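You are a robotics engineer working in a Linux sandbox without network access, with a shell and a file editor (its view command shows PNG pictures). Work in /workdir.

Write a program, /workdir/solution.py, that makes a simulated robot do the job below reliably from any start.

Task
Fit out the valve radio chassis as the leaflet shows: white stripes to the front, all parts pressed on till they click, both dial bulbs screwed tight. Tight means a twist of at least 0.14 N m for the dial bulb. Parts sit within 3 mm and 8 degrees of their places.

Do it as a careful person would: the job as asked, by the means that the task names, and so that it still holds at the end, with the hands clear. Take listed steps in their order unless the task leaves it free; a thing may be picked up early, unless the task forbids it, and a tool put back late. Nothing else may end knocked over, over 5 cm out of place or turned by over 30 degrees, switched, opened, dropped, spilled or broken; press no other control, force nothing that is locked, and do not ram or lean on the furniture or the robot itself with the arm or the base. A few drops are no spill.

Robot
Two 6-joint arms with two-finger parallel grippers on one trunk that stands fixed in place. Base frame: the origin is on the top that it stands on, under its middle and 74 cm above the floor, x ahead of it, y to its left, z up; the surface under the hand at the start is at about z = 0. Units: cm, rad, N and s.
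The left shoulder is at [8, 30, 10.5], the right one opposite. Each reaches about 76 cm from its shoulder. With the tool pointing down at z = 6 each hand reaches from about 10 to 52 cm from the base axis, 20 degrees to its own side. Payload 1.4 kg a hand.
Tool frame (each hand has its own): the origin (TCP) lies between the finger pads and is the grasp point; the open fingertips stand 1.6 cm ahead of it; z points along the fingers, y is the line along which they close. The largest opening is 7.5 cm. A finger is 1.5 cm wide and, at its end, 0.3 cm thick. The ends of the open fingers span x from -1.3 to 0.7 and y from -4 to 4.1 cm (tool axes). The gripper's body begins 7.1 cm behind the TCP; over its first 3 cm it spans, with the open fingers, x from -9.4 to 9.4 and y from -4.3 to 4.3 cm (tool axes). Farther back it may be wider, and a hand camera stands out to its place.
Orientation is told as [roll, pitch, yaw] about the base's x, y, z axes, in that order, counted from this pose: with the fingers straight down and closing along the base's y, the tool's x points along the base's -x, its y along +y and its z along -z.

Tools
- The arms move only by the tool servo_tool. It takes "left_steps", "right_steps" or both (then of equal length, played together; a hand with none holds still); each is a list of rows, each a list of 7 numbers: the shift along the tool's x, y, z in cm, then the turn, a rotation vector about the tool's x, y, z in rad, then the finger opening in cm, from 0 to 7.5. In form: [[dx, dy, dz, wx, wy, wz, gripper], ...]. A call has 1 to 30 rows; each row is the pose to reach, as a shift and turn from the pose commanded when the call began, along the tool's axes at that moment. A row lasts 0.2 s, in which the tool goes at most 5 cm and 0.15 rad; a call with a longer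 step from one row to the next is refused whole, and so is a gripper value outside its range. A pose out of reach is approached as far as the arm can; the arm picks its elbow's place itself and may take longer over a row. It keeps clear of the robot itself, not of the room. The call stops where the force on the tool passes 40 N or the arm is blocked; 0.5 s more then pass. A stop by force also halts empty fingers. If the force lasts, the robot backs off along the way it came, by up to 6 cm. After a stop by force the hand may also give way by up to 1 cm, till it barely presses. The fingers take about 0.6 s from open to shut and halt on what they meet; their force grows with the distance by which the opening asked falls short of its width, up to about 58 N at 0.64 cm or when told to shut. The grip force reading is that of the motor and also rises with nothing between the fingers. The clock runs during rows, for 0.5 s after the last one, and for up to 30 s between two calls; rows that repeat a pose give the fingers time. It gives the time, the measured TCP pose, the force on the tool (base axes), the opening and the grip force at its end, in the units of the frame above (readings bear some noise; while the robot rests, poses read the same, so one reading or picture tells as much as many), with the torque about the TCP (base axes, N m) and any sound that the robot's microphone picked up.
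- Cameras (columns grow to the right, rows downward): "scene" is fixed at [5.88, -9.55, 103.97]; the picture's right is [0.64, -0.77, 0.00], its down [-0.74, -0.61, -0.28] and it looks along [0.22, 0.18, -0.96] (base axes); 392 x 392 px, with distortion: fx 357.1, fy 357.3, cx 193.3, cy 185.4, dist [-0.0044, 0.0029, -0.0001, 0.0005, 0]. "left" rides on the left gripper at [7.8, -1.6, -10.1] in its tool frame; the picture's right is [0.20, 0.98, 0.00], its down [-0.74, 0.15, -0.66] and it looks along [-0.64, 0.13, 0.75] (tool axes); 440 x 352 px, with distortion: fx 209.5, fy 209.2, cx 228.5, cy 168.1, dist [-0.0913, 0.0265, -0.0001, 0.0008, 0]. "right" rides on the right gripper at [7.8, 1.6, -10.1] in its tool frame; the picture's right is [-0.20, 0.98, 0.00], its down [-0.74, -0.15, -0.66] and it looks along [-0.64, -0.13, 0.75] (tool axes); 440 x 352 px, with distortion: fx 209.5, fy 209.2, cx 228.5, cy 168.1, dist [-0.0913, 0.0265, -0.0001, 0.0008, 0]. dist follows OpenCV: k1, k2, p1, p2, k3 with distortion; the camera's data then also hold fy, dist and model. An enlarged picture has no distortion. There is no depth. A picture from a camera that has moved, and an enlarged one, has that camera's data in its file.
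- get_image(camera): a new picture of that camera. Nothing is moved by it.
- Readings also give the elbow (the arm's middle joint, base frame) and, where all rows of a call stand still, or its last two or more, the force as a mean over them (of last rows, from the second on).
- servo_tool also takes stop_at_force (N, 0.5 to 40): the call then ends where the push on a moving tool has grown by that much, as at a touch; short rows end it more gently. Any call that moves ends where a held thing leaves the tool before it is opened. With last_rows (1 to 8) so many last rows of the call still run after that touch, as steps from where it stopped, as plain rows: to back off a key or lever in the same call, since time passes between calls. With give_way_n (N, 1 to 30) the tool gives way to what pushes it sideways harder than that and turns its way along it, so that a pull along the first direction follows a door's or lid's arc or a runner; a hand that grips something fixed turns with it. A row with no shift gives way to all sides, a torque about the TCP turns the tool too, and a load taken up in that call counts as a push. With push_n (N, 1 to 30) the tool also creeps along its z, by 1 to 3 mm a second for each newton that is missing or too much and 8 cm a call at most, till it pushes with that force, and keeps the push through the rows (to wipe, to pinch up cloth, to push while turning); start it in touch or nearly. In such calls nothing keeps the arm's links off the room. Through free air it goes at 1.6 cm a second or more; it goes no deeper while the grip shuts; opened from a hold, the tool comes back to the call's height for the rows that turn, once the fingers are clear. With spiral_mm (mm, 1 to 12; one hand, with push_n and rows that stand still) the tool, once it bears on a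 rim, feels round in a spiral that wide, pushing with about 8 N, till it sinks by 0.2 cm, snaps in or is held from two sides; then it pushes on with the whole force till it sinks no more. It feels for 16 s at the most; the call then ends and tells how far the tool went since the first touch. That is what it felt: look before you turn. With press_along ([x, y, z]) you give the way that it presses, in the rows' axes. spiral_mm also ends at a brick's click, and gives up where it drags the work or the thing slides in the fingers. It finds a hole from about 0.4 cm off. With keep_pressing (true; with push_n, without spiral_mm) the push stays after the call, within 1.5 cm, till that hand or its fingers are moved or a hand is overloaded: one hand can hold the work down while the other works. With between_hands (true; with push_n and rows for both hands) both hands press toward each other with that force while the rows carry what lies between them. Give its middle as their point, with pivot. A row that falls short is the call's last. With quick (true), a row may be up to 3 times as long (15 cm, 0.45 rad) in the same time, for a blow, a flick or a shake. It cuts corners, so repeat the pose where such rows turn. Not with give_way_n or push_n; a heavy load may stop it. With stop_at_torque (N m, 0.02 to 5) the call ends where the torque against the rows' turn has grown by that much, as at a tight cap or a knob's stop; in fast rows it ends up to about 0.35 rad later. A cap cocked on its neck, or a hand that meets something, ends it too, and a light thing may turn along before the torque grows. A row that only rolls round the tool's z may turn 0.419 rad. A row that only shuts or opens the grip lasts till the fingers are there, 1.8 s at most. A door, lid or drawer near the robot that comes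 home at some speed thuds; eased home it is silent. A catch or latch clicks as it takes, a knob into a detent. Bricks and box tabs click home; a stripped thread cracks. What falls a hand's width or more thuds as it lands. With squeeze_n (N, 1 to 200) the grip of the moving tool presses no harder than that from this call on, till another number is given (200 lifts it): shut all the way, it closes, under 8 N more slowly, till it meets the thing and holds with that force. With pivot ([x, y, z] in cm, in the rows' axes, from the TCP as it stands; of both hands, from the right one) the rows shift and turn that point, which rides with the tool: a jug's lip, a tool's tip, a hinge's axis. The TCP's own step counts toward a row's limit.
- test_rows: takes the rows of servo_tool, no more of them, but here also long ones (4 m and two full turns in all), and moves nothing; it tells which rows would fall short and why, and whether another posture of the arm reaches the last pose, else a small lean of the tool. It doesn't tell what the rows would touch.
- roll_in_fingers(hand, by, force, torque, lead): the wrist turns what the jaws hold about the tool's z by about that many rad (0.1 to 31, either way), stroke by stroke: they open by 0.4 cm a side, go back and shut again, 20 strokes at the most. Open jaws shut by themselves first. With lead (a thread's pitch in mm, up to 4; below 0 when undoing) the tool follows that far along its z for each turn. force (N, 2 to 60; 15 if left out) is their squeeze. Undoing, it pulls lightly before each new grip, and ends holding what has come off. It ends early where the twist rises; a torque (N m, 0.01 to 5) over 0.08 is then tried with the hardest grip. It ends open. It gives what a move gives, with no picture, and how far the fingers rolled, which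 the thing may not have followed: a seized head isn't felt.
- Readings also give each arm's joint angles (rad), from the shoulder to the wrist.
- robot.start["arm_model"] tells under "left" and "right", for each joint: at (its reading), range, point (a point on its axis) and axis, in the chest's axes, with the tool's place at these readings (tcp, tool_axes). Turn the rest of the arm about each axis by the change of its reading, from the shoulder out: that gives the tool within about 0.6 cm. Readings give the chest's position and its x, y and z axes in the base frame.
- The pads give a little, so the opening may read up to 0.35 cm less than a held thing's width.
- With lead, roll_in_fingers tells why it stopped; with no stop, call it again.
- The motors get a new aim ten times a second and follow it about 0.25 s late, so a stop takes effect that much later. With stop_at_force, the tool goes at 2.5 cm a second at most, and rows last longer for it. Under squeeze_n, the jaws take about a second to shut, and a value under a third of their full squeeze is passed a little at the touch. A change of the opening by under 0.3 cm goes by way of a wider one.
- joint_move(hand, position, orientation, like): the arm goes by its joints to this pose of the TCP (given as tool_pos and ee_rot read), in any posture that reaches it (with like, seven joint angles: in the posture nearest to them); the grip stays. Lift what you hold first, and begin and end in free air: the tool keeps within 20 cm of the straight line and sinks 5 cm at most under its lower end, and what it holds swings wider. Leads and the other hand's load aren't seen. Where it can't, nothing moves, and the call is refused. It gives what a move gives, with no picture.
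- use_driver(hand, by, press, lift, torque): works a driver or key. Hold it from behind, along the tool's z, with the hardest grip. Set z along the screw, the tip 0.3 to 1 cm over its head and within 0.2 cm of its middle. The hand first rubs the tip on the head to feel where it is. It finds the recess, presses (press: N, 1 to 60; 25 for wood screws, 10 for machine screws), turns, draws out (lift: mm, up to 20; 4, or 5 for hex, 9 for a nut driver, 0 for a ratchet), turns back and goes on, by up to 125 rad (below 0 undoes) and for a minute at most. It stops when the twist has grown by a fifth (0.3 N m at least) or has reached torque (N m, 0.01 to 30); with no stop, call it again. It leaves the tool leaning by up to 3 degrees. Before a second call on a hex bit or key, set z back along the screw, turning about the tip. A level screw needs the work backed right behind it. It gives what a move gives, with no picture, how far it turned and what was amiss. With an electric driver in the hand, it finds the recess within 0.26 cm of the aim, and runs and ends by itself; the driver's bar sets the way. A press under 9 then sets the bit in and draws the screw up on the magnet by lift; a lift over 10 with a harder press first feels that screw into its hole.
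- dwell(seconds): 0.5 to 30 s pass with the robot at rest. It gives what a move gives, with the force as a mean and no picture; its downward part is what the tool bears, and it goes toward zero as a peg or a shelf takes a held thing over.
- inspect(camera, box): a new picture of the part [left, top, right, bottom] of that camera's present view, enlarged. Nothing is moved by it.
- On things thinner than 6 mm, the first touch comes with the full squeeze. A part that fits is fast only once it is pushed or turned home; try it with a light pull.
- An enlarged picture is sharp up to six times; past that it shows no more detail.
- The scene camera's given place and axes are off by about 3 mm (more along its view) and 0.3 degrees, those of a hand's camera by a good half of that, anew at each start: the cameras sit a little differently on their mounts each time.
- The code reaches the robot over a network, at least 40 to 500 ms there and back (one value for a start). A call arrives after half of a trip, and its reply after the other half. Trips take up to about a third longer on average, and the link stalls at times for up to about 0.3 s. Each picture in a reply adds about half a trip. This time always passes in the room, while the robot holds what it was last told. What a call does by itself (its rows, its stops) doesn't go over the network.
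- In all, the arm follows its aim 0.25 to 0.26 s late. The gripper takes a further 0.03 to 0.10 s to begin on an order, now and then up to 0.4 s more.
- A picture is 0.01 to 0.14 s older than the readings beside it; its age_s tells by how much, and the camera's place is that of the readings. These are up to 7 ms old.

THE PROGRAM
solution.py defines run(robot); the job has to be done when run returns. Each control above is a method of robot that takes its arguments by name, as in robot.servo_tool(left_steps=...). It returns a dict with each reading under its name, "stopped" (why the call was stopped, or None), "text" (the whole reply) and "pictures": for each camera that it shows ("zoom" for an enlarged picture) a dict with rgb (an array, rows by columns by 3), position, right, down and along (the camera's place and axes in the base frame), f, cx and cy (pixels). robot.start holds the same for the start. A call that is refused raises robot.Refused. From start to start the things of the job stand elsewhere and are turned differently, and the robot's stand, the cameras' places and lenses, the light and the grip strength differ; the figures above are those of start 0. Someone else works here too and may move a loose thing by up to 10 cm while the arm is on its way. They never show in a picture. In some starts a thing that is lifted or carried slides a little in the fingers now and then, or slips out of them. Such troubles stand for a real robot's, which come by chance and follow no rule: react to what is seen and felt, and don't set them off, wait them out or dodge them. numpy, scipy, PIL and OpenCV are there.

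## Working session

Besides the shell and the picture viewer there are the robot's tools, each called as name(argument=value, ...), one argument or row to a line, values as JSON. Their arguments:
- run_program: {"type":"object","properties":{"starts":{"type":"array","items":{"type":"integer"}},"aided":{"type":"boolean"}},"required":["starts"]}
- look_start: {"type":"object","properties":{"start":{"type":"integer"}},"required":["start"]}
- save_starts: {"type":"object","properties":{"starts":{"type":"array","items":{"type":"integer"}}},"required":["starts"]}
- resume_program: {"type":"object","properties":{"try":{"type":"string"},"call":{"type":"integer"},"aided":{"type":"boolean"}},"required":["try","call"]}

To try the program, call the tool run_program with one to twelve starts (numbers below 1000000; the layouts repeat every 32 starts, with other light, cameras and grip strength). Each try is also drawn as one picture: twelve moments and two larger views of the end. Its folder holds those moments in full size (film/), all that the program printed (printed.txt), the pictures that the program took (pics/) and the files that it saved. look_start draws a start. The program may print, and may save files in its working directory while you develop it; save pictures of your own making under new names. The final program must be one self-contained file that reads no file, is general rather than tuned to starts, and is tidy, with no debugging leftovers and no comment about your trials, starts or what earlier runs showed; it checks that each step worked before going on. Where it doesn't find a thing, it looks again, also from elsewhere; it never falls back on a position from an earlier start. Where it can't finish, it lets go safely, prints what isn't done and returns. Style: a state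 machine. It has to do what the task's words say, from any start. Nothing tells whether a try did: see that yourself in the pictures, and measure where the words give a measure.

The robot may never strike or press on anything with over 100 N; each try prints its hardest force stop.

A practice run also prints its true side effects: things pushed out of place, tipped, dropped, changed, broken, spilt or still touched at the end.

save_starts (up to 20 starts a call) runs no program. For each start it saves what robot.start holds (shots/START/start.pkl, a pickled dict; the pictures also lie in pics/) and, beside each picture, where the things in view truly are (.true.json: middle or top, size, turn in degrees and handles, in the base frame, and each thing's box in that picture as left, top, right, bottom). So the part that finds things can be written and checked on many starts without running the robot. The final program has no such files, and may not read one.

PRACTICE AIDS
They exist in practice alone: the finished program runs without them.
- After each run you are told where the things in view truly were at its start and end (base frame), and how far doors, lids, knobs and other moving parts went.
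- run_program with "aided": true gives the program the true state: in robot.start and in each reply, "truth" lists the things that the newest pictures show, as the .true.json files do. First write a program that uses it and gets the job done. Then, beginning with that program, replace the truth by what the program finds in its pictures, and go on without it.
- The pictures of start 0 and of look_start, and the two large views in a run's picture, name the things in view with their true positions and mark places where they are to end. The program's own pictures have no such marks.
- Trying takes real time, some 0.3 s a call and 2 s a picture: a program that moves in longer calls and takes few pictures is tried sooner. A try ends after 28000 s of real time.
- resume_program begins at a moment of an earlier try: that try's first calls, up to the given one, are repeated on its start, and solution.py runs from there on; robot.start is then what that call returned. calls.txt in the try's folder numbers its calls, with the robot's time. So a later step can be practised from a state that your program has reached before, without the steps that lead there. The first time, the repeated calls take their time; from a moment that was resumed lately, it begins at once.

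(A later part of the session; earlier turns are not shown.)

View /workdir/tmp/s.png

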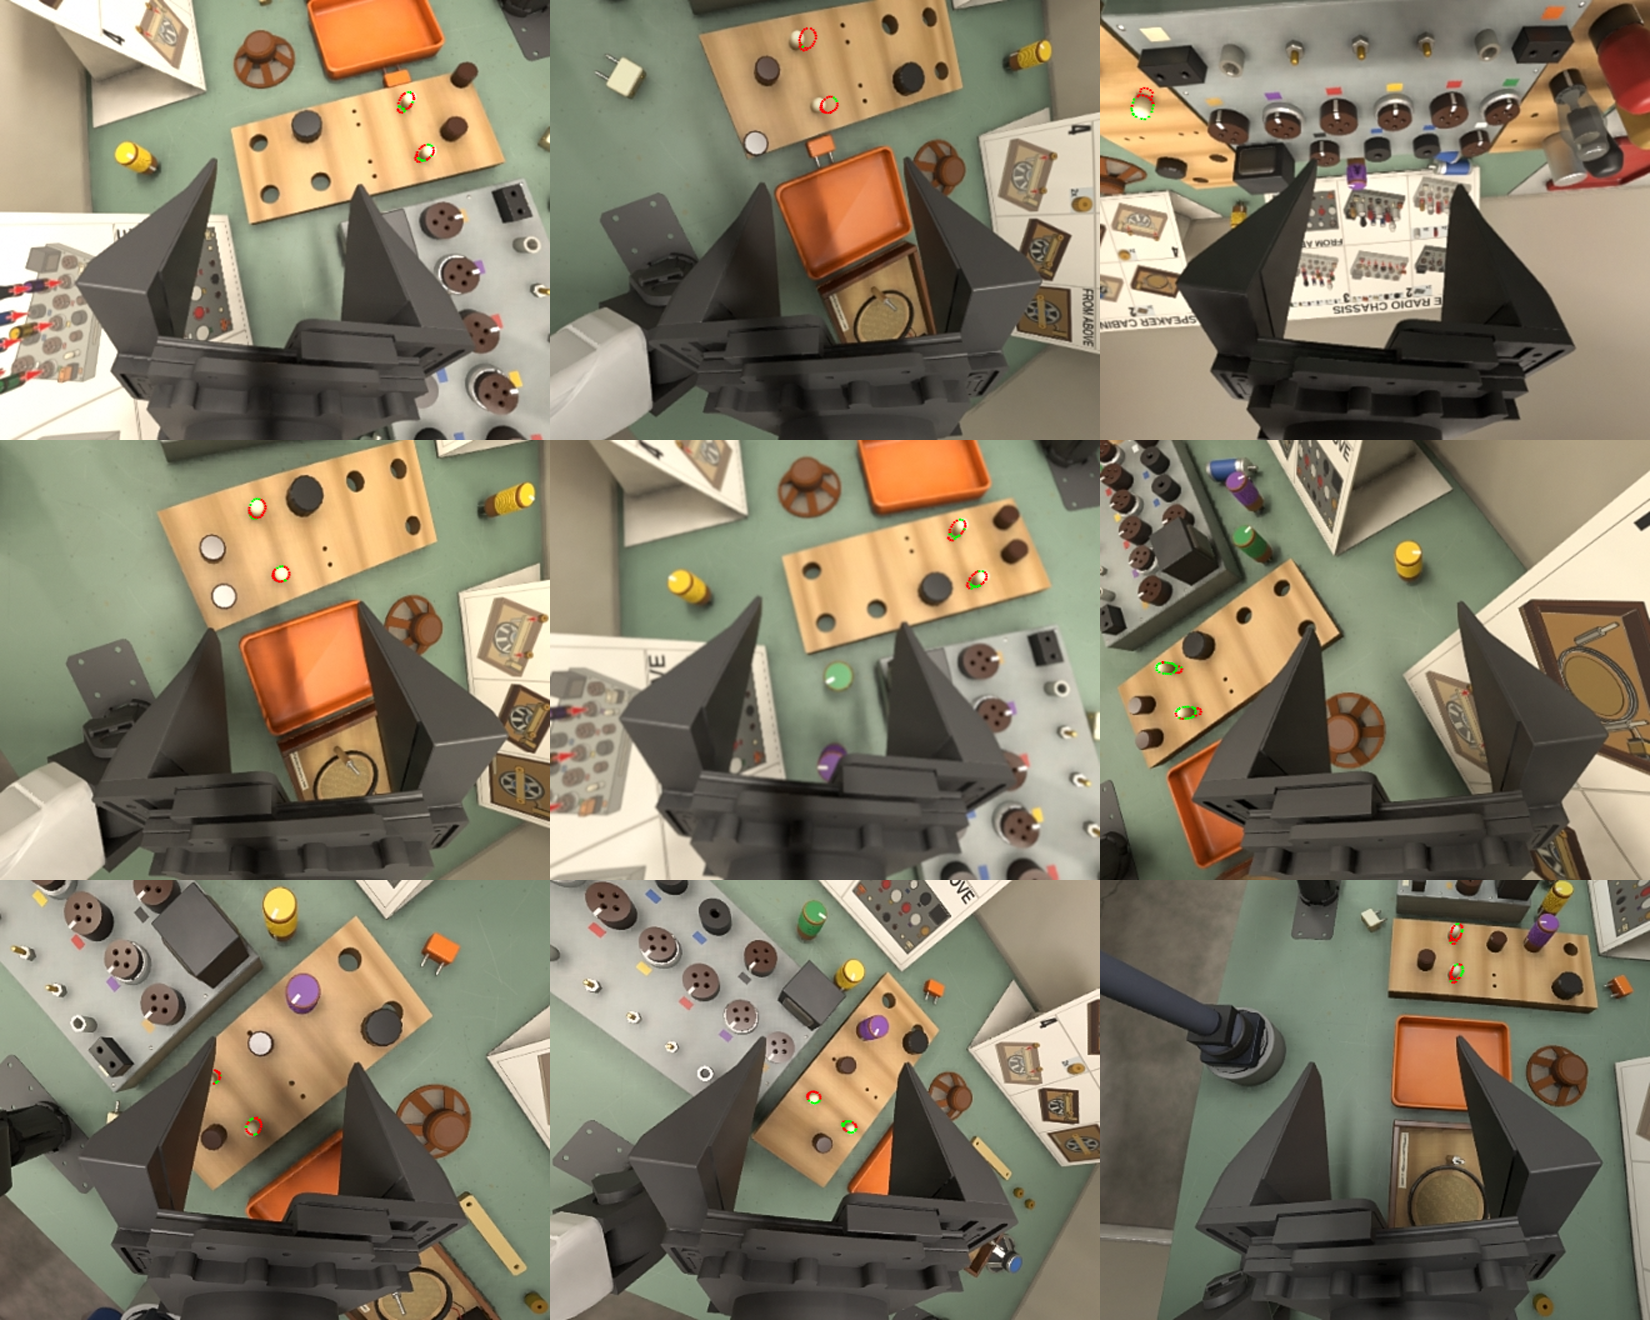

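```bash
cd /workdir && wc src/*.py && cat src/h_job.py
```

```text
   152    813   5686 src/a_geom.py
   406   2609  20574 src/b_vision.py
   296   2389  16753 src/c_models.py
   369   2679  21173 src/d_arm.py
    86    556   4519 src/e_paths.py
   268   1923  15246 src/f_bench.py
   168   1189  10278 src/g_plan.py
   580   3014  28272 src/h_job.py
  2325  15172 122501 total


# ---------------------------------------------------------------- the job
class State(Enum):
    (FIND_CHASSIS, CALIBRATE, SURVEY, SEARCH, CHOOSE, INSPECT, PLAN, APPROACH, GRIP, CARRY, SET_DOWN, INSERT, PRESS, RELEASE,
     SCREW, CHECK, RECOVER, PUT_BY, FINISH, DONE) = range(20)


MOST_TRIES, MOST_MISHAPS, AWKWARD = 12, 60, 12
BULB_GRIP, BULB_SQUEEZE, BULB_TIGHT = 8.25, 45, 0.15


class Task:
    """One place on the chassis that has to be filled."""

    def __init__(self, kind, place):
        self.kind, self.place, self.tries, self.part, self.done = kind, place, 0, None, False


def upward(points):
    return np.c_[points, np.tile(EZ, (len(points), 1))]


class Fitter:
    """The state machine. Each state is the method of its name, and returns the state that comes next."""

    def __init__(self, robot):
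        self.robot, self.bench = robot, Bench()
        self.arms = [Arm(robot, side) for side in ("left", "right")]
        self.tasks = [Task(kind, place) for step in STEPS for kind, place in step]
        self.arm, self.views, self.mishaps, self.lost_at = self.arms[0], [], 0, None
        self.task = self.part = self.course = self.grip_number = self.origin = None
        self.hold = self.first_hold = self.held_width = None
        self.goal = self.plank = self.posture = None
        self.setbacks = 0
        self.seated = self.in_the_way = False

    def run(self):
        state = State.FIND_CHASSIS
        while state is not State.DONE:
            try:
                state = getattr(self, state.name.lower())()
            except (Mishap, self.robot.Refused) as mishap:
                print(f"{state.name.lower()}: {mishap}")
                self.mishaps += 1
                state = State.DONE if state is State.FINISH else State.RECOVER if self.mishaps < MOST_MISHAPS else State.FINISH
        for task in self.tasks:
            if not task.done:
                print(f"Not done: the {task.kind.name} at {task.place[:2]} on the chassis.")

    # getting about
    def other(self, arm):
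        return self.arms[arm is self.arms[0]]

    def room(self, arm, skip=None):
        other = self.other(arm)
        return Room(self.bench.bulk(skip) + other.bulk(other.parking))

    def plan_for(self, part, seat):
        return Plan(part, seat, self.bench, {arm: self.room(arm, part) for arm in self.arms})

    def travel(self, arm, goal, room, load=NO_LOAD):
        """Moves an arm along a clear way; tells whether there was one."""
        way = route(arm, room, goal, arm.width, load)
        if way is not None:
            self.arm = arm
            arm.follow(*way)
            if not arm.aim_known:
                arm.renew_aim()
        return way is not None

    def park(self, arm):
        other = self.other(arm)
        return arm.parked() or self.travel(arm, arm.parking, Room(self.bench.bulk() + other.bulk(other.joints)))

    def go(self, arm, goal):
        return self.park(self.other(arm)) and self.travel(arm, goal, self.room(arm))

    def look_out(self, arms, spots, needs, near, skip=None):
        """Takes a camera to where it best shows the spots that need looking at. Tells how well it shows each."""
        offers, solids = [], self.bench.solids(skip)
        for arm in arms:
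            ease = arm.novelty * (1 if self.other(arm).parked() else 0.6)
            ease = ease / (1 + 0.1 * np.linalg.norm((arm.lookouts - arm.joints) * JOINT_COSTS, axis=1))
            worth = np.concatenate([arm.sight(q, spots, near) @ needs for q in np.array_split(arm.lookouts, 1 + len(spots) // 80)])
            best = np.argsort(-worth * ease)[:300]
            best = best[arm.clearance(self.room(arm), arm.lookouts[best], 7.5).min(1) > 1.6][:10 + 1500 // len(spots)]
            eyes = (arm.hand(arm.lookouts[best]) @ CAMERA_MOUNT[arm.side])[:, :3, 3]
            for k, eye, seen in zip(best, eyes, arm.sight(arm.lookouts[best], spots, near)):
                seen[seen > 0] *= ~solids.hide(eye, spots[seen > 0, :3] + 0.2 * spots[seen > 0, 3:6])
                offers.append((seen @ needs * ease[k], arm, arm.lookouts[k], seen))
        for _, arm, q, seen in sorted(offers, key=lambda offer: -offer[0])[:6]:
            arm.novelty *= 1 - 0.8 * np.exp(-(((arm.lookouts - q) * JOINT_COSTS) ** 2).sum(1) / 0.5)
            if self.go(arm, q):
                return seen
        raise Mishap("no way to a place to look from")

    def come_down(self, q, opening):
        """Lowers the open hand around a thing, and stops if it lands on something."""
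        arm = self.arm
        rungs = way_out(arm, self.room(arm), q, opening)[0][::-1]
        arm.follow(rungs[:1], 0.4, opening, rest=1)
        arm.settle(arm.hand(rungs[0]), within=0.15, tries=2)
        halts = sorted({0, *range(max(len(rungs) - 4, 0), len(rungs))})
        for first, last in zip(halts, halts[1:]):
            arm.glide(dense(rungs[first:last + 1], 0.018), 0.22)
            if arm.hand()[2, 3] > arm.hand(rungs[last])[2, 3] + 0.9:
                raise Mishap("the hand met something on its way down")
        arm.settle(arm.hand(q), tries=3)

    def let_go(self, opening):
        """Opens the hand a little, raises it clear and opens it wide."""
        arm = self.arm
        arm.follow([arm.joints], 0.2)
        arm.grip(opening)
        self.hold = None
        rungs = way_out(arm, self.room(arm), arm.joints, opening)[0]
        arm.glide(dense(rungs, 0.01), 0.22)
        arm.grip(7.5)
        if not arm.aim_known:
            arm.renew_aim()

    # seeing
    def take_in(self, shape, fit, T, view, blockers, own=np.zeros((6, 6))):
        """Shares out between a thing's pose and the hand's what a picture shows them to be off. Gives the thing's pose."""
        arm = self.arm
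        if fit.surprise > 3:
            arm.distrust(min(0.01 * fit.surprise ** 2, 0.5))
        fit = fit_shape(shape, fit.T, [view], arm.uncertainty(T[:3, 3]) + own, (3, 2), blockers, T)
        T = arm.learn(fit, T, own)
        arm.aimed(view)
        return T

    def blockers(self, skip=None, chassis=True):
        if self.hold is not None:
            self.part.T = self.arm.hand() @ self.hold
        return self.bench.solids(skip, chassis)

    def sight_chassis(self, view, reach=40):
        """Learns from the chassis in a picture where the hand truly is; tells whether it was seen."""
        T, blockers = self.bench.chassis, self.blockers(chassis=False)
        fit = search_shape(CHASSIS, [T], view, 3 * self.arm.uncertainty(T[:3, 3]), reach, blockers, T)
        fit.surprise *= np.sqrt(3)
        seen = fit.score > 0.3 and fit.count > 100 and fit.surprise < 30 * fit.score - 5
        if seen:
            self.take_in(CHASSIS, fit, T, view, blockers)
        return seen

    def follow_chassis(self):
        """Looks whether the chassis has been moved, and with it what is fitted; tells whether it was seen."""
        view, old = self.arm.look(), self.bench.chassis
        if self.sight_chassis(view, 50):
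            return True
        guesses = [old @ pose(rot_z(turn), place) for place in grid(-10, 10, -10, 10, 5) for turn in (-0.2, -0.07, 0.07, 0.2)]
        own, blockers = spread((9, 9, 0.01), (0.001, 0.001, 0.3)), self.part.kind.shape.solids.at(self.part.T)
        fit = search_shape(CHASSIS, guesses, view, own + self.arm.uncertainty(old[:3, 3]), 35, blockers, level=DECK, tries=8)
        if fit.score > 0.3 and fit.count > 150:
            self.bench.chassis = self.take_in(CHASSIS, fit, old, view, blockers, own)
            for part in self.bench.parts:
                part.T = self.bench.chassis @ inv(old) @ part.T if part.fitted else part.T
        return self.bench.chassis is not old

    def sight_thing(self, thing, view, own, reach):
        """Finds a part or a plank near where it is thought to be; tells whether it was seen."""
        shape, blockers = thing.kind.shape, self.blockers(thing)
        prior = 2 * self.arm.uncertainty(thing.T[:3, 3]) + own
        pixels = min(reach * view.focal[0] / np.linalg.norm(thing.T[:3, 3] - view.camera[:3, 3]), 90)
        fit = search_shape(shape, [thing.T], view, prior, pixels, blockers, thing.T, count=300)
        seen = fit.score > 0.22 and fit.count > 40 and fit.surprise < 7
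        if seen:
            thing.T = self.take_in(shape, fit, thing.T, view, blockers, own)
        return seen

    def refresh(self, view, point):
        """Corrects the places of the loose things about a point."""
        for thing in self.bench.things(self.part):
            if not thing.fitted and Room(placed(thing.kind.bulk, shifted(thing.T, 30 * EZ))).clearance(np.r_[point + 30 * EZ, 0], 12) < 11:
                prior = spread((0.6, 0.6, 0.02), (0.002, 0.002, 0.01 if thing in self.bench.furniture or thing.upright() else 0.1))
                fit = fit_shape(thing.kind.shape, thing.T, [view], prior, (9, 6, 4, 3, 2), self.blockers(thing), count=200)
                if fit.score > 0.25 and fit.count > 40:
                    thing.T = fit.T

    def sight_load(self, view):
        """Sees how the part sits in the fingers, which may not be as it did."""
        kind, hand, blockers = self.part.kind, self.arm.hand(), self.blockers(self.part)
        T = hand @ self.first_hold
        about = lever(T[:3, 3] - hand[:3, 3])
        firm = about @ spread((0.15, 0.15, 0.15), (0.015, 0.03, 0.015), hand[:3, :3]) @ about.T + spread(0, (0, 0, 0.04), T[:3, :3])
        fit = fit_shape(kind.shape, hand @ self.hold, [view], firm, (10, 6, 4, 3, 2), blockers, T, 300)
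        if fit.score < 0.3 or fit.surprise > 3.5:
            guesses = [hand @ pose(rot_y(turn)) @ self.hold for turn in (0, -0.15, 0.15, -0.3, 0.3, -0.5, 0.5)]
            slid = search_shape(kind.shape, guesses, view, 25 * firm, 60, blockers, T, tries=4, count=300)
            if slid.score > max(fit.score + 0.05, 0.2):
                fit, self.first_hold = slid, inv(hand) @ slid.T
        if fit.score > 0.15:
            self.hold = inv(hand) @ fit.T

    def sight_goal(self):
        """Looks at the held part and at where it is to go."""
        arm, kind = self.arm, self.part.kind
        points = np.vstack([apply(arm.hand() @ self.hold, [(0, 0, -kind.tail), (0, 0, min(kind.top, 4))]), self.target()[:3, 3]])
        view = arm.look(points, 3.8 if self.seated else 6.5)
        if self.plank:
            seen = self.sight_thing(self.plank, view, spread((0.4, 0.4, 0.02), (0.002, 0.002, 0.015)), 1.5)
        else:
            seen = not self.seated or self.sight_chassis(view)
        self.sight_load(view)
        return seen

    def forget_part(self, near):
        """The part is not where it was thought to be."""
        self.bench.parts.remove(self.part)
        self.part, self.hold, self.lost_at = None, None, near
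        return State.SEARCH

    # moving what is held
    def seat(self):
        return self.bench.chassis @ pose(p=self.task.place)

    def base(self):
        return self.plank.T if self.plank else self.bench.chassis if self.seated else np.eye(4)

    def target(self, height=0.0):
        return shifted(self.base() @ self.goal, height * EZ)

    def height(self):
        """How far the held part is above its goal."""
        return (self.arm.hand() @ self.hold)[2, 3] - self.target()[2, 3]

    def lower(self, height, speed=0.1, push=0.0):
        arm = self.arm
        path = arm.solve(blend(arm.hand(), self.target(height) @ inv(self.hold), np.linspace(0, 1, 7)))[0]
        arm.glide(path, speed, push, self.target()[:3, 3], rest=1)

    def align(self, height):
        arm, tip = self.arm, self.target(height - self.part.kind.tail)[:3, 3]
        self.lower(height)
        arm.settle(self.target(height) @ inv(self.hold), tip, 0.05)
        if np.linalg.norm(apply(arm.hand() @ self.hold, -self.part.kind.tail * EZ)[:2] - tip[:2]) > 0.5:
            raise Mishap(f"the {self.part.kind.name} can't be brought over its place")

    def stir(self, height, radius):
        """Feels for the holes in a circle while pressing lightly."""
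        phase = np.linspace(0, 4 * np.pi, 29)
        swell = np.minimum(np.minimum(phase, phase[::-1]) / 2, 1)
        turns = 0.4 * radius * swell * np.sin(1.5 * phase) * (self.part.kind.turns < AZIMUTHS)
        shifts = radius * swell[:, None] * rot_z(phase)[:, :, 0]
        path = self.arm.solve(self.target(height) @ pose(rot_z(turns), shifts) @ inv(self.hold))[0]
        self.arm.trace(path, 1.5, self.target()[:3, 3])

    # the states
    def find_chassis(self):
        for arm in self.arms:
            self.park(arm)
        fit = seek_chassis(View(self.robot.get_image(camera="scene")["pictures"]["scene"]))
        spots = upward(grid(15, 40, -30, 55, 4, DECK))
        needs = np.ones(len(spots))
        for _ in range(8):
            if fit.score > 0.38 and fit.count > 150:
                self.bench.chassis = fit.T
                return State.CALIBRATE
            needs *= 1 - 0.8 * self.look_out(self.arms, spots, needs, 35)
            fit = seek_chassis(self.arm.look())
        return State.FINISH

    def calibrate(self):
        spots, self.views = upward(apply(self.bench.chassis, grid(-8, 8, -14, 14, 4, SOCKET_TOP))), []
        for arm in self.arms:
            nears = [30, 20, 15]
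            for _ in range(6):
                if nears:
                    self.look_out([arm], spots, np.ones(len(spots)), nears[0])
                    view = arm.look()
                    if self.sight_chassis(view, 70 if len(nears) == 3 else 50):
                        self.views.append((arm, view))
                        nears.pop(0)
            if len(nears) == 3:
                raise Mishap(f"the {arm.side} hand doesn't see the chassis")
        return State.SURVEY

    def survey(self):
        bench = self.bench
        spots = upward(bench.cells(3))
        needs = np.ones(len(spots))
        for _ in range(13):
            needs *= 1 - 0.85 * self.look_out(self.arms, spots, needs, 32)
            self.views.append((self.arm, self.arm.look()))
            self.sight_chassis(self.views[-1][1])
            self.views[-1][1].maps = None
        for arm in self.arms:
            arm.gain[:] = white_balance([view for owner, view in self.views if owner is arm], bench)
        views, self.views = [view for _, view in self.views], []
        for kind in FURNITURE:
            bench.furniture.append(Thing(kind, seek_furniture(kind, views, bench)))
        seek_parts(views, bench)
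        bench.surveyed = True
        return State.SEARCH

    def search(self):
        bench = self.bench
        spots = upward(bench.cells(3))
        needs = np.ones(len(spots))
        if self.lost_at is not None:
            needs = 0.01 + np.exp(-(np.linalg.norm(spots[:, :2] - self.lost_at[:2], axis=1) / 11) ** 2)
        for _ in range(12):
            if not any(map(bench.missing, KIT)):
                break
            needs *= 1 - 0.8 * self.look_out(self.arms, spots, needs, 24)
            view = self.arm.look()
            self.sight_chassis(view)
            seek_parts([view], bench, anywhere=True, least=0.2)
        else:
            bench.mistakes = []
        self.lost_at = None
        return State.CHOOSE

    def choose(self):
        uncovered = [task.place[:2] for task in self.tasks if not task.done and task.kind is not CAN]
        for task in self.tasks:
            if not task.done and task.tries < MOST_TRIES and not (task.kind is CAN and task.place[:2] in uncovered):
                break
        else:
            return State.FINISH
        if task is not self.task:
            for arm in self.arms:
                arm.novelty[:], arm.troubles = 1, []
        self.task, self.part, self.in_the_way = task, task.part, False
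        task.tries += 1
        if task.part:
            return State.SCREW
        loose = [part for part in self.bench.parts if part.kind is task.kind and not part.fitted]
        if not loose:
            task.tries += 3
            return State.SEARCH
        self.part = min(loose, key=lambda part: np.linalg.norm(part.middle() - self.seat()[:3, 3]))
        return State.INSPECT

    def inspect(self):
        part, kind = self.part, self.part.kind
        spots = upward(part.ends() + kind.radius * EZ)
        if kind.stripe is not None and part.upright():
            turned = part.T @ pose(rot_z(np.arange(12) * np.pi / 6))
            spots = np.c_[apply(turned, kind.stripe[1, :3])[:, 0], turned[:, :3, :3] @ kind.stripe[1, 3:]]
        needs, misses, part.stripe_seen = np.ones(len(spots)), 0, False
        for look in range(6):
            needs *= 1 - 0.9 * np.minimum(2 * self.look_out(self.arms, spots, needs, 20, part), 1)
            arm, blockers = self.arm, self.blockers(part)
            wide = arm.look()
            self.sight_chassis(wide)
            view = arm.look(part.ends(), kind.radius + 2.5)
            fit = locate(part, view, self.bench, arm.uncertainty(part.T[:3, 3]))
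            if fit.score < 0.2:
                misses += 1
                if misses == 2:
                    self.bench.mistakes.append((kind, part.middle()))
                    return self.forget_part(part.middle())
                continue
            part.T = levelled(kind, fit.T)
            turn = stripe_turn(part, view, blockers) if kind.stripe is not None and part.upright() else None
            if turn is not None:
                part.T, part.stripe_seen = part.T @ pose(rot_z(turn)), True
            self.sight_thing(part, view, resting(part.T, 1.0), 0.3)
            self.refresh(arm.aimed(wide), part.middle())
            if kind.stripe is None or part.stripe_seen or not part.upright():
                break
        return State.PLAN

    def plan(self):
        part, seat, parts = self.part, None if self.in_the_way else self.seat(), self.bench.parts
        self.course = self.plan_for(part, seat)
        if self.course.cost > AWKWARD and not self.in_the_way:
            gaps = {other: np.linalg.norm(other.middle() - [part.middle(), seat[:3, 3]], axis=1).min() for other in parts}
            near = [other for other in sorted(parts, key=gaps.get) if other is not part and not other.fitted and gaps[other] < 14]
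            for other in near[:3]:
                parts.remove(other)
                eased = self.plan_for(part, seat).cost < self.course.cost - 4
                parts.append(other)
                if eased and self.plan_for(other, None).cost < AWKWARD:
                    self.part, self.in_the_way = other, True
                    return State.INSPECT
        return State.APPROACH

    def approach(self):
        part, grips = self.part, self.course.grips
        for arm, number in self.course.picks():
            q = arm.solve(part.T @ grips.tools[number])[0]
            rungs, room = way_out(arm, self.room(arm), q, grips.openings[number])
            goals = (arm.solve(T @ grips.tools[number])[0] for T, _, _ in self.course.goals(arm, number)[:3])
            if room > -0.15 and arm.allowed(q) and any(map(arm.allowed, goals)) and self.go(arm, rungs[-1]):
                break
        else:
            self.task.tries += 1
            raise Mishap(f"no way to take hold of the {part.kind.name}")
        self.grip_number, self.posture = number, q
        view = arm.look(part.ends(), part.kind.radius + 2.0)
        if not self.sight_thing(part, view, resting(part.T, 0.2), 2.0) or arm.solve(part.T @ grips.tools[number])[1] < -0.01:
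            arm.troubles.append(q)
            return State.CHOOSE
        return State.GRIP

    def grip(self):
        arm, part, grips, number = self.arm, self.part, self.course.grips, self.grip_number
        self.come_down(arm.solve(part.T @ grips.tools[number])[0], grips.openings[number])
        low, lift = arm.hand(), part.kind.lift + 0.2
        arm.grip(0.0)
        self.origin, self.held_width = part.T, arm.width
        if abs(arm.width + 0.12 - grips.widths[number]) > (0.45 if number < len(grips.exact) else 1.5):
            raise Mishap(f"the fingers don't have the {part.kind.name} as they should")
        arm.glide(arm.solve(shifted(low, np.outer(np.linspace(0, lift, 6), EZ)))[0], 0.15, rest=1)
        if arm.hand()[2, 3] - low[2, 3] < 0.5 * lift:
            raise Mishap(f"the {part.kind.name} doesn't come up")
        hold = inv(low) @ part.T
        self.hold = self.first_hold = shifted(hold, -apply(hold, grips.pinches[number])[1] * EY)
        self.setbacks, arm.snapped = 0, False
        return State.CARRY

    def carry(self):
        arm, kind = self.arm, self.part.kind
        room, load = self.room(arm, self.part), moved_balls(self.hold, kind.balls)
        goals = self.course.goals(arm, self.grip_number) if self.setbacks < 2 and self.task.tries < MOST_TRIES else []
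        for T, self.seated, self.plank in goals + [(self.origin, False, self.bench.plank_under(kind, self.origin))]:
            self.goal = inv(self.base()) @ T
            heights = (kind.rise if self.seated else kind.tail) + np.array([1.2, 0.8, 0.4])
            q, margins = arm.solve(shifted(T, np.outer(np.r_[heights, 0], EZ)) @ inv(self.hold))
            above, self.posture = q[np.argmax(margins > min(0.01, margins[2] - 1e-6))], q[-1]
            if margins[2:].min() > -0.005 and arm.allowed(q[-1]) and self.travel(arm, above, room, load):
                return State.INSERT if self.seated or self.plank else State.SET_DOWN
        raise Mishap(f"no way to carry the {kind.name}")

    def set_down(self):
        if not self.plank:
            self.sight_goal()
            self.align(0.5)
        for depth in (0.3, 0.7, 1.1, 1.5, 1.9):
            self.lower(-depth, 0.06)
            if self.height() > 0.3 - depth:
                break
        return State.RELEASE

    def insert(self):
        arm, kind = self.arm, self.part.kind
        rise, entry = (kind.rise, kind.entry) if self.seated else (kind.tail, kind.tail)
        if not self.sight_goal() and not (self.seated and self.follow_chassis() and self.sight_goal()):
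            raise Mishap(f"the place for the {kind.name} doesn't show")
        if rise > entry + 1:
            self.align(rise + 0.3)
            self.sight_goal()
            self.align(rise + 0.3)
        for radius in (0.18, 0.35, 0.5):
            self.align(entry + 0.25)
            self.sight_goal()
            self.align(entry + 0.25)
            self.lower(entry - 0.65, 0.04, 1.5)
            caught = entry - (0.16 if kind is BULB else 0.3)
            if self.height() > caught or kind is BULB:
                self.stir(entry - 0.65, radius)
            if self.height() < caught or arm.snapped:
                return State.PRESS if self.seated and kind is not BULB else State.RELEASE if self.seated else State.SET_DOWN
        raise Mishap(f"the {kind.name} doesn't go in")

    def press(self):
        arm = self.arm
        for push in np.arange(4, self.part.kind.push + 1, 4):
            if not arm.snapped:
                q = arm.solve(self.target(max(self.height() - 0.4, -0.2)) @ inv(self.hold))[0]
                arm.follow([q + arm.give(q, self.target()[:3, 3], push)], 0.2, rest=2)
        return State.RELEASE

    def release(self):
        part = self.part
        part.T = self.target(max(self.height(), 0) if self.seated and not self.arm.snapped else 0)
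        if self.seated and part.kind is BULB:
            self.task.part, part.fitted = part, True
        elif self.seated and self.arm.snapped and self.height() < 0.4:
            self.task.done = part.fitted = True
        self.let_go(self.held_width + FINGER_PLAY)
        return State.CHECK if self.seated and part.kind is not BULB else State.CHOOSE

    def screw(self):
        seat, turns, offers = self.seat(), np.arange(-2 * np.pi, 2 * np.pi, 0.1), []
        tools = pose(rot_z(-turns) @ TOOL_DOWN, seat[:3, 3] * (1, 1, 0) + BULB_GRIP * EZ)
        for arm in self.arms:
            q, margin = arm.solve(tools)
            gaps = arm.clearance(self.room(arm, self.part), q, 2.6)
            free = (margin > 0.04) & (gaps.min(-1) > 0.3) & (gaps[:, -1] > 1.1)
            for run in np.split(np.arange(len(turns)), np.flatnonzero(np.diff(free)) + 1):
                if free[run[0]] and len(run) > 5:
                    stroke = run[max(len(run) - 30, 0) // 2:][:30]
                    offers.append((len(stroke) + 5 * (arm is self.arm) - 5 * arm.shyness(q[stroke[0]]), arm, tools[stroke]))
        if not offers:
            raise Mishap("no room to turn the dial bulb")
        _, arm, tools = max(offers, key=lambda offer: offer[0])
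        self.posture = arm.solve(tools[0])[0]
        if not self.go(arm, way_out(arm, self.room(arm), self.posture, 2.6)[0][-1]):
            raise Mishap("no way to the dial bulb")
        view = arm.look(self.part.ends(), 4.5)
        self.sight_chassis(view)
        if not self.sits(view, 0.7):
            self.task.part, self.part.fitted = None, False
            return State.CHOOSE
        self.come_down(arm.solve(tools[0])[0], 2.6)
        twists, tight = [0.05], False
        for _ in range(int(260 / len(tools)) + 4):
            arm.grip(0.0, BULB_SQUEEZE)
            if not 1.1 < arm.width < 1.52:
                raise Mishap("the fingers don't have the dial bulb as they should")
            stroke = tools[:12] if tight else tools
            arm.glide(arm.solve(stroke)[0], 0.95, 2.0, seat[:3, 3], rest=1)
            was_tight, tight = tight, arm.twist > np.median(twists) + BULB_TIGHT
            if was_tight and tight:
                self.task.done, self.part.T = True, shifted(seat, -0.2 * EZ)
                self.let_go(2.6)
                return State.CHOOSE
            twists += [arm.twist] * (not tight)
            arm.grip(2.6)
            arm.glide(arm.solve(stroke[::-1])[0], 1.0)
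            arm.settle(tools[0], within=0.1, tries=2)
        raise Mishap("the dial bulb doesn't get tight")

    def sits(self, view, within):
        """Whether a picture shows the part on its seat, no higher than so much."""
        part, seat = self.part, self.seat()
        fit = fit_shape(part.kind.shape, part.T, [view], spread((0.05, 0.05, 0.3), 0.03), (8, 5, 3, 2), self.blockers(part), count=300)
        return fit.score > 0.15 and fit.T[2, 3] - seat[2, 3] < within

    def check(self):
        if not self.task.done:
            view = self.arm.look(self.part.ends(), 4.5)
            self.sight_chassis(view)
            self.task.done = self.part.fitted = bool(self.arm.snapped and self.sits(view, 0.3))
        if not self.task.done:
            self.arm.troubles.append(self.posture)
        return State.CHOOSE

    def recover(self):
        arm = self.arm
        if not self.bench.surveyed:
            self.bench.furniture = []
            return State.FIND_CHASSIS
        if self.posture is not None:
            arm.troubles.append(self.posture)
        arm.play([arm.aim] * 2)
        if self.hold is not None and abs(arm.width - self.held_width) < 0.8:
            self.setbacks += 1
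            if self.seated and arm.snapped:
                return State.RELEASE
            if self.setbacks > 4:
                return State.PUT_BY
            arm.follow(ladder(arm, arm.joints, np.zeros(3))[:3], 0.2)
            return State.CARRY
        dropped = self.hold is not None
        if arm.opening < 7.4:
            self.let_go(max(arm.width + 0.6, min(self.held_width or 0, 4)))
        elif not arm.aim_known:
            arm.follow(ladder(arm, arm.joints, np.zeros(3))[:4], 0.2)
            arm.renew_aim()
        return self.forget_part(arm.hand()[:3, 3]) if dropped else State.CHOOSE

    def put_by(self):
        """Lowers a part that can't be carried anywhere onto what is under it."""
        arm = self.arm
        for _ in range(40):
            lower = shifted(arm.hand(), -0.8 * EZ)
            arm.glide(arm.solve(blend(arm.hand(), lower, np.linspace(0, 1, 3)))[0], 0.1, rest=1)
            if arm.hand()[2, 3] > lower[2, 3] + 0.5:
                break
        self.part.T = arm.hand() @ self.hold
        self.let_go(self.held_width + FINGER_PLAY)
        return State.CHOOSE

    def finish(self):
        if self.hold is not None:
            self.put_by()
        for arm in sorted(self.arms, key=lambda arm: arm is not self.arm):
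            self.park(arm)
        return State.DONE


def run(robot):
    Fitter(robot).run()
```

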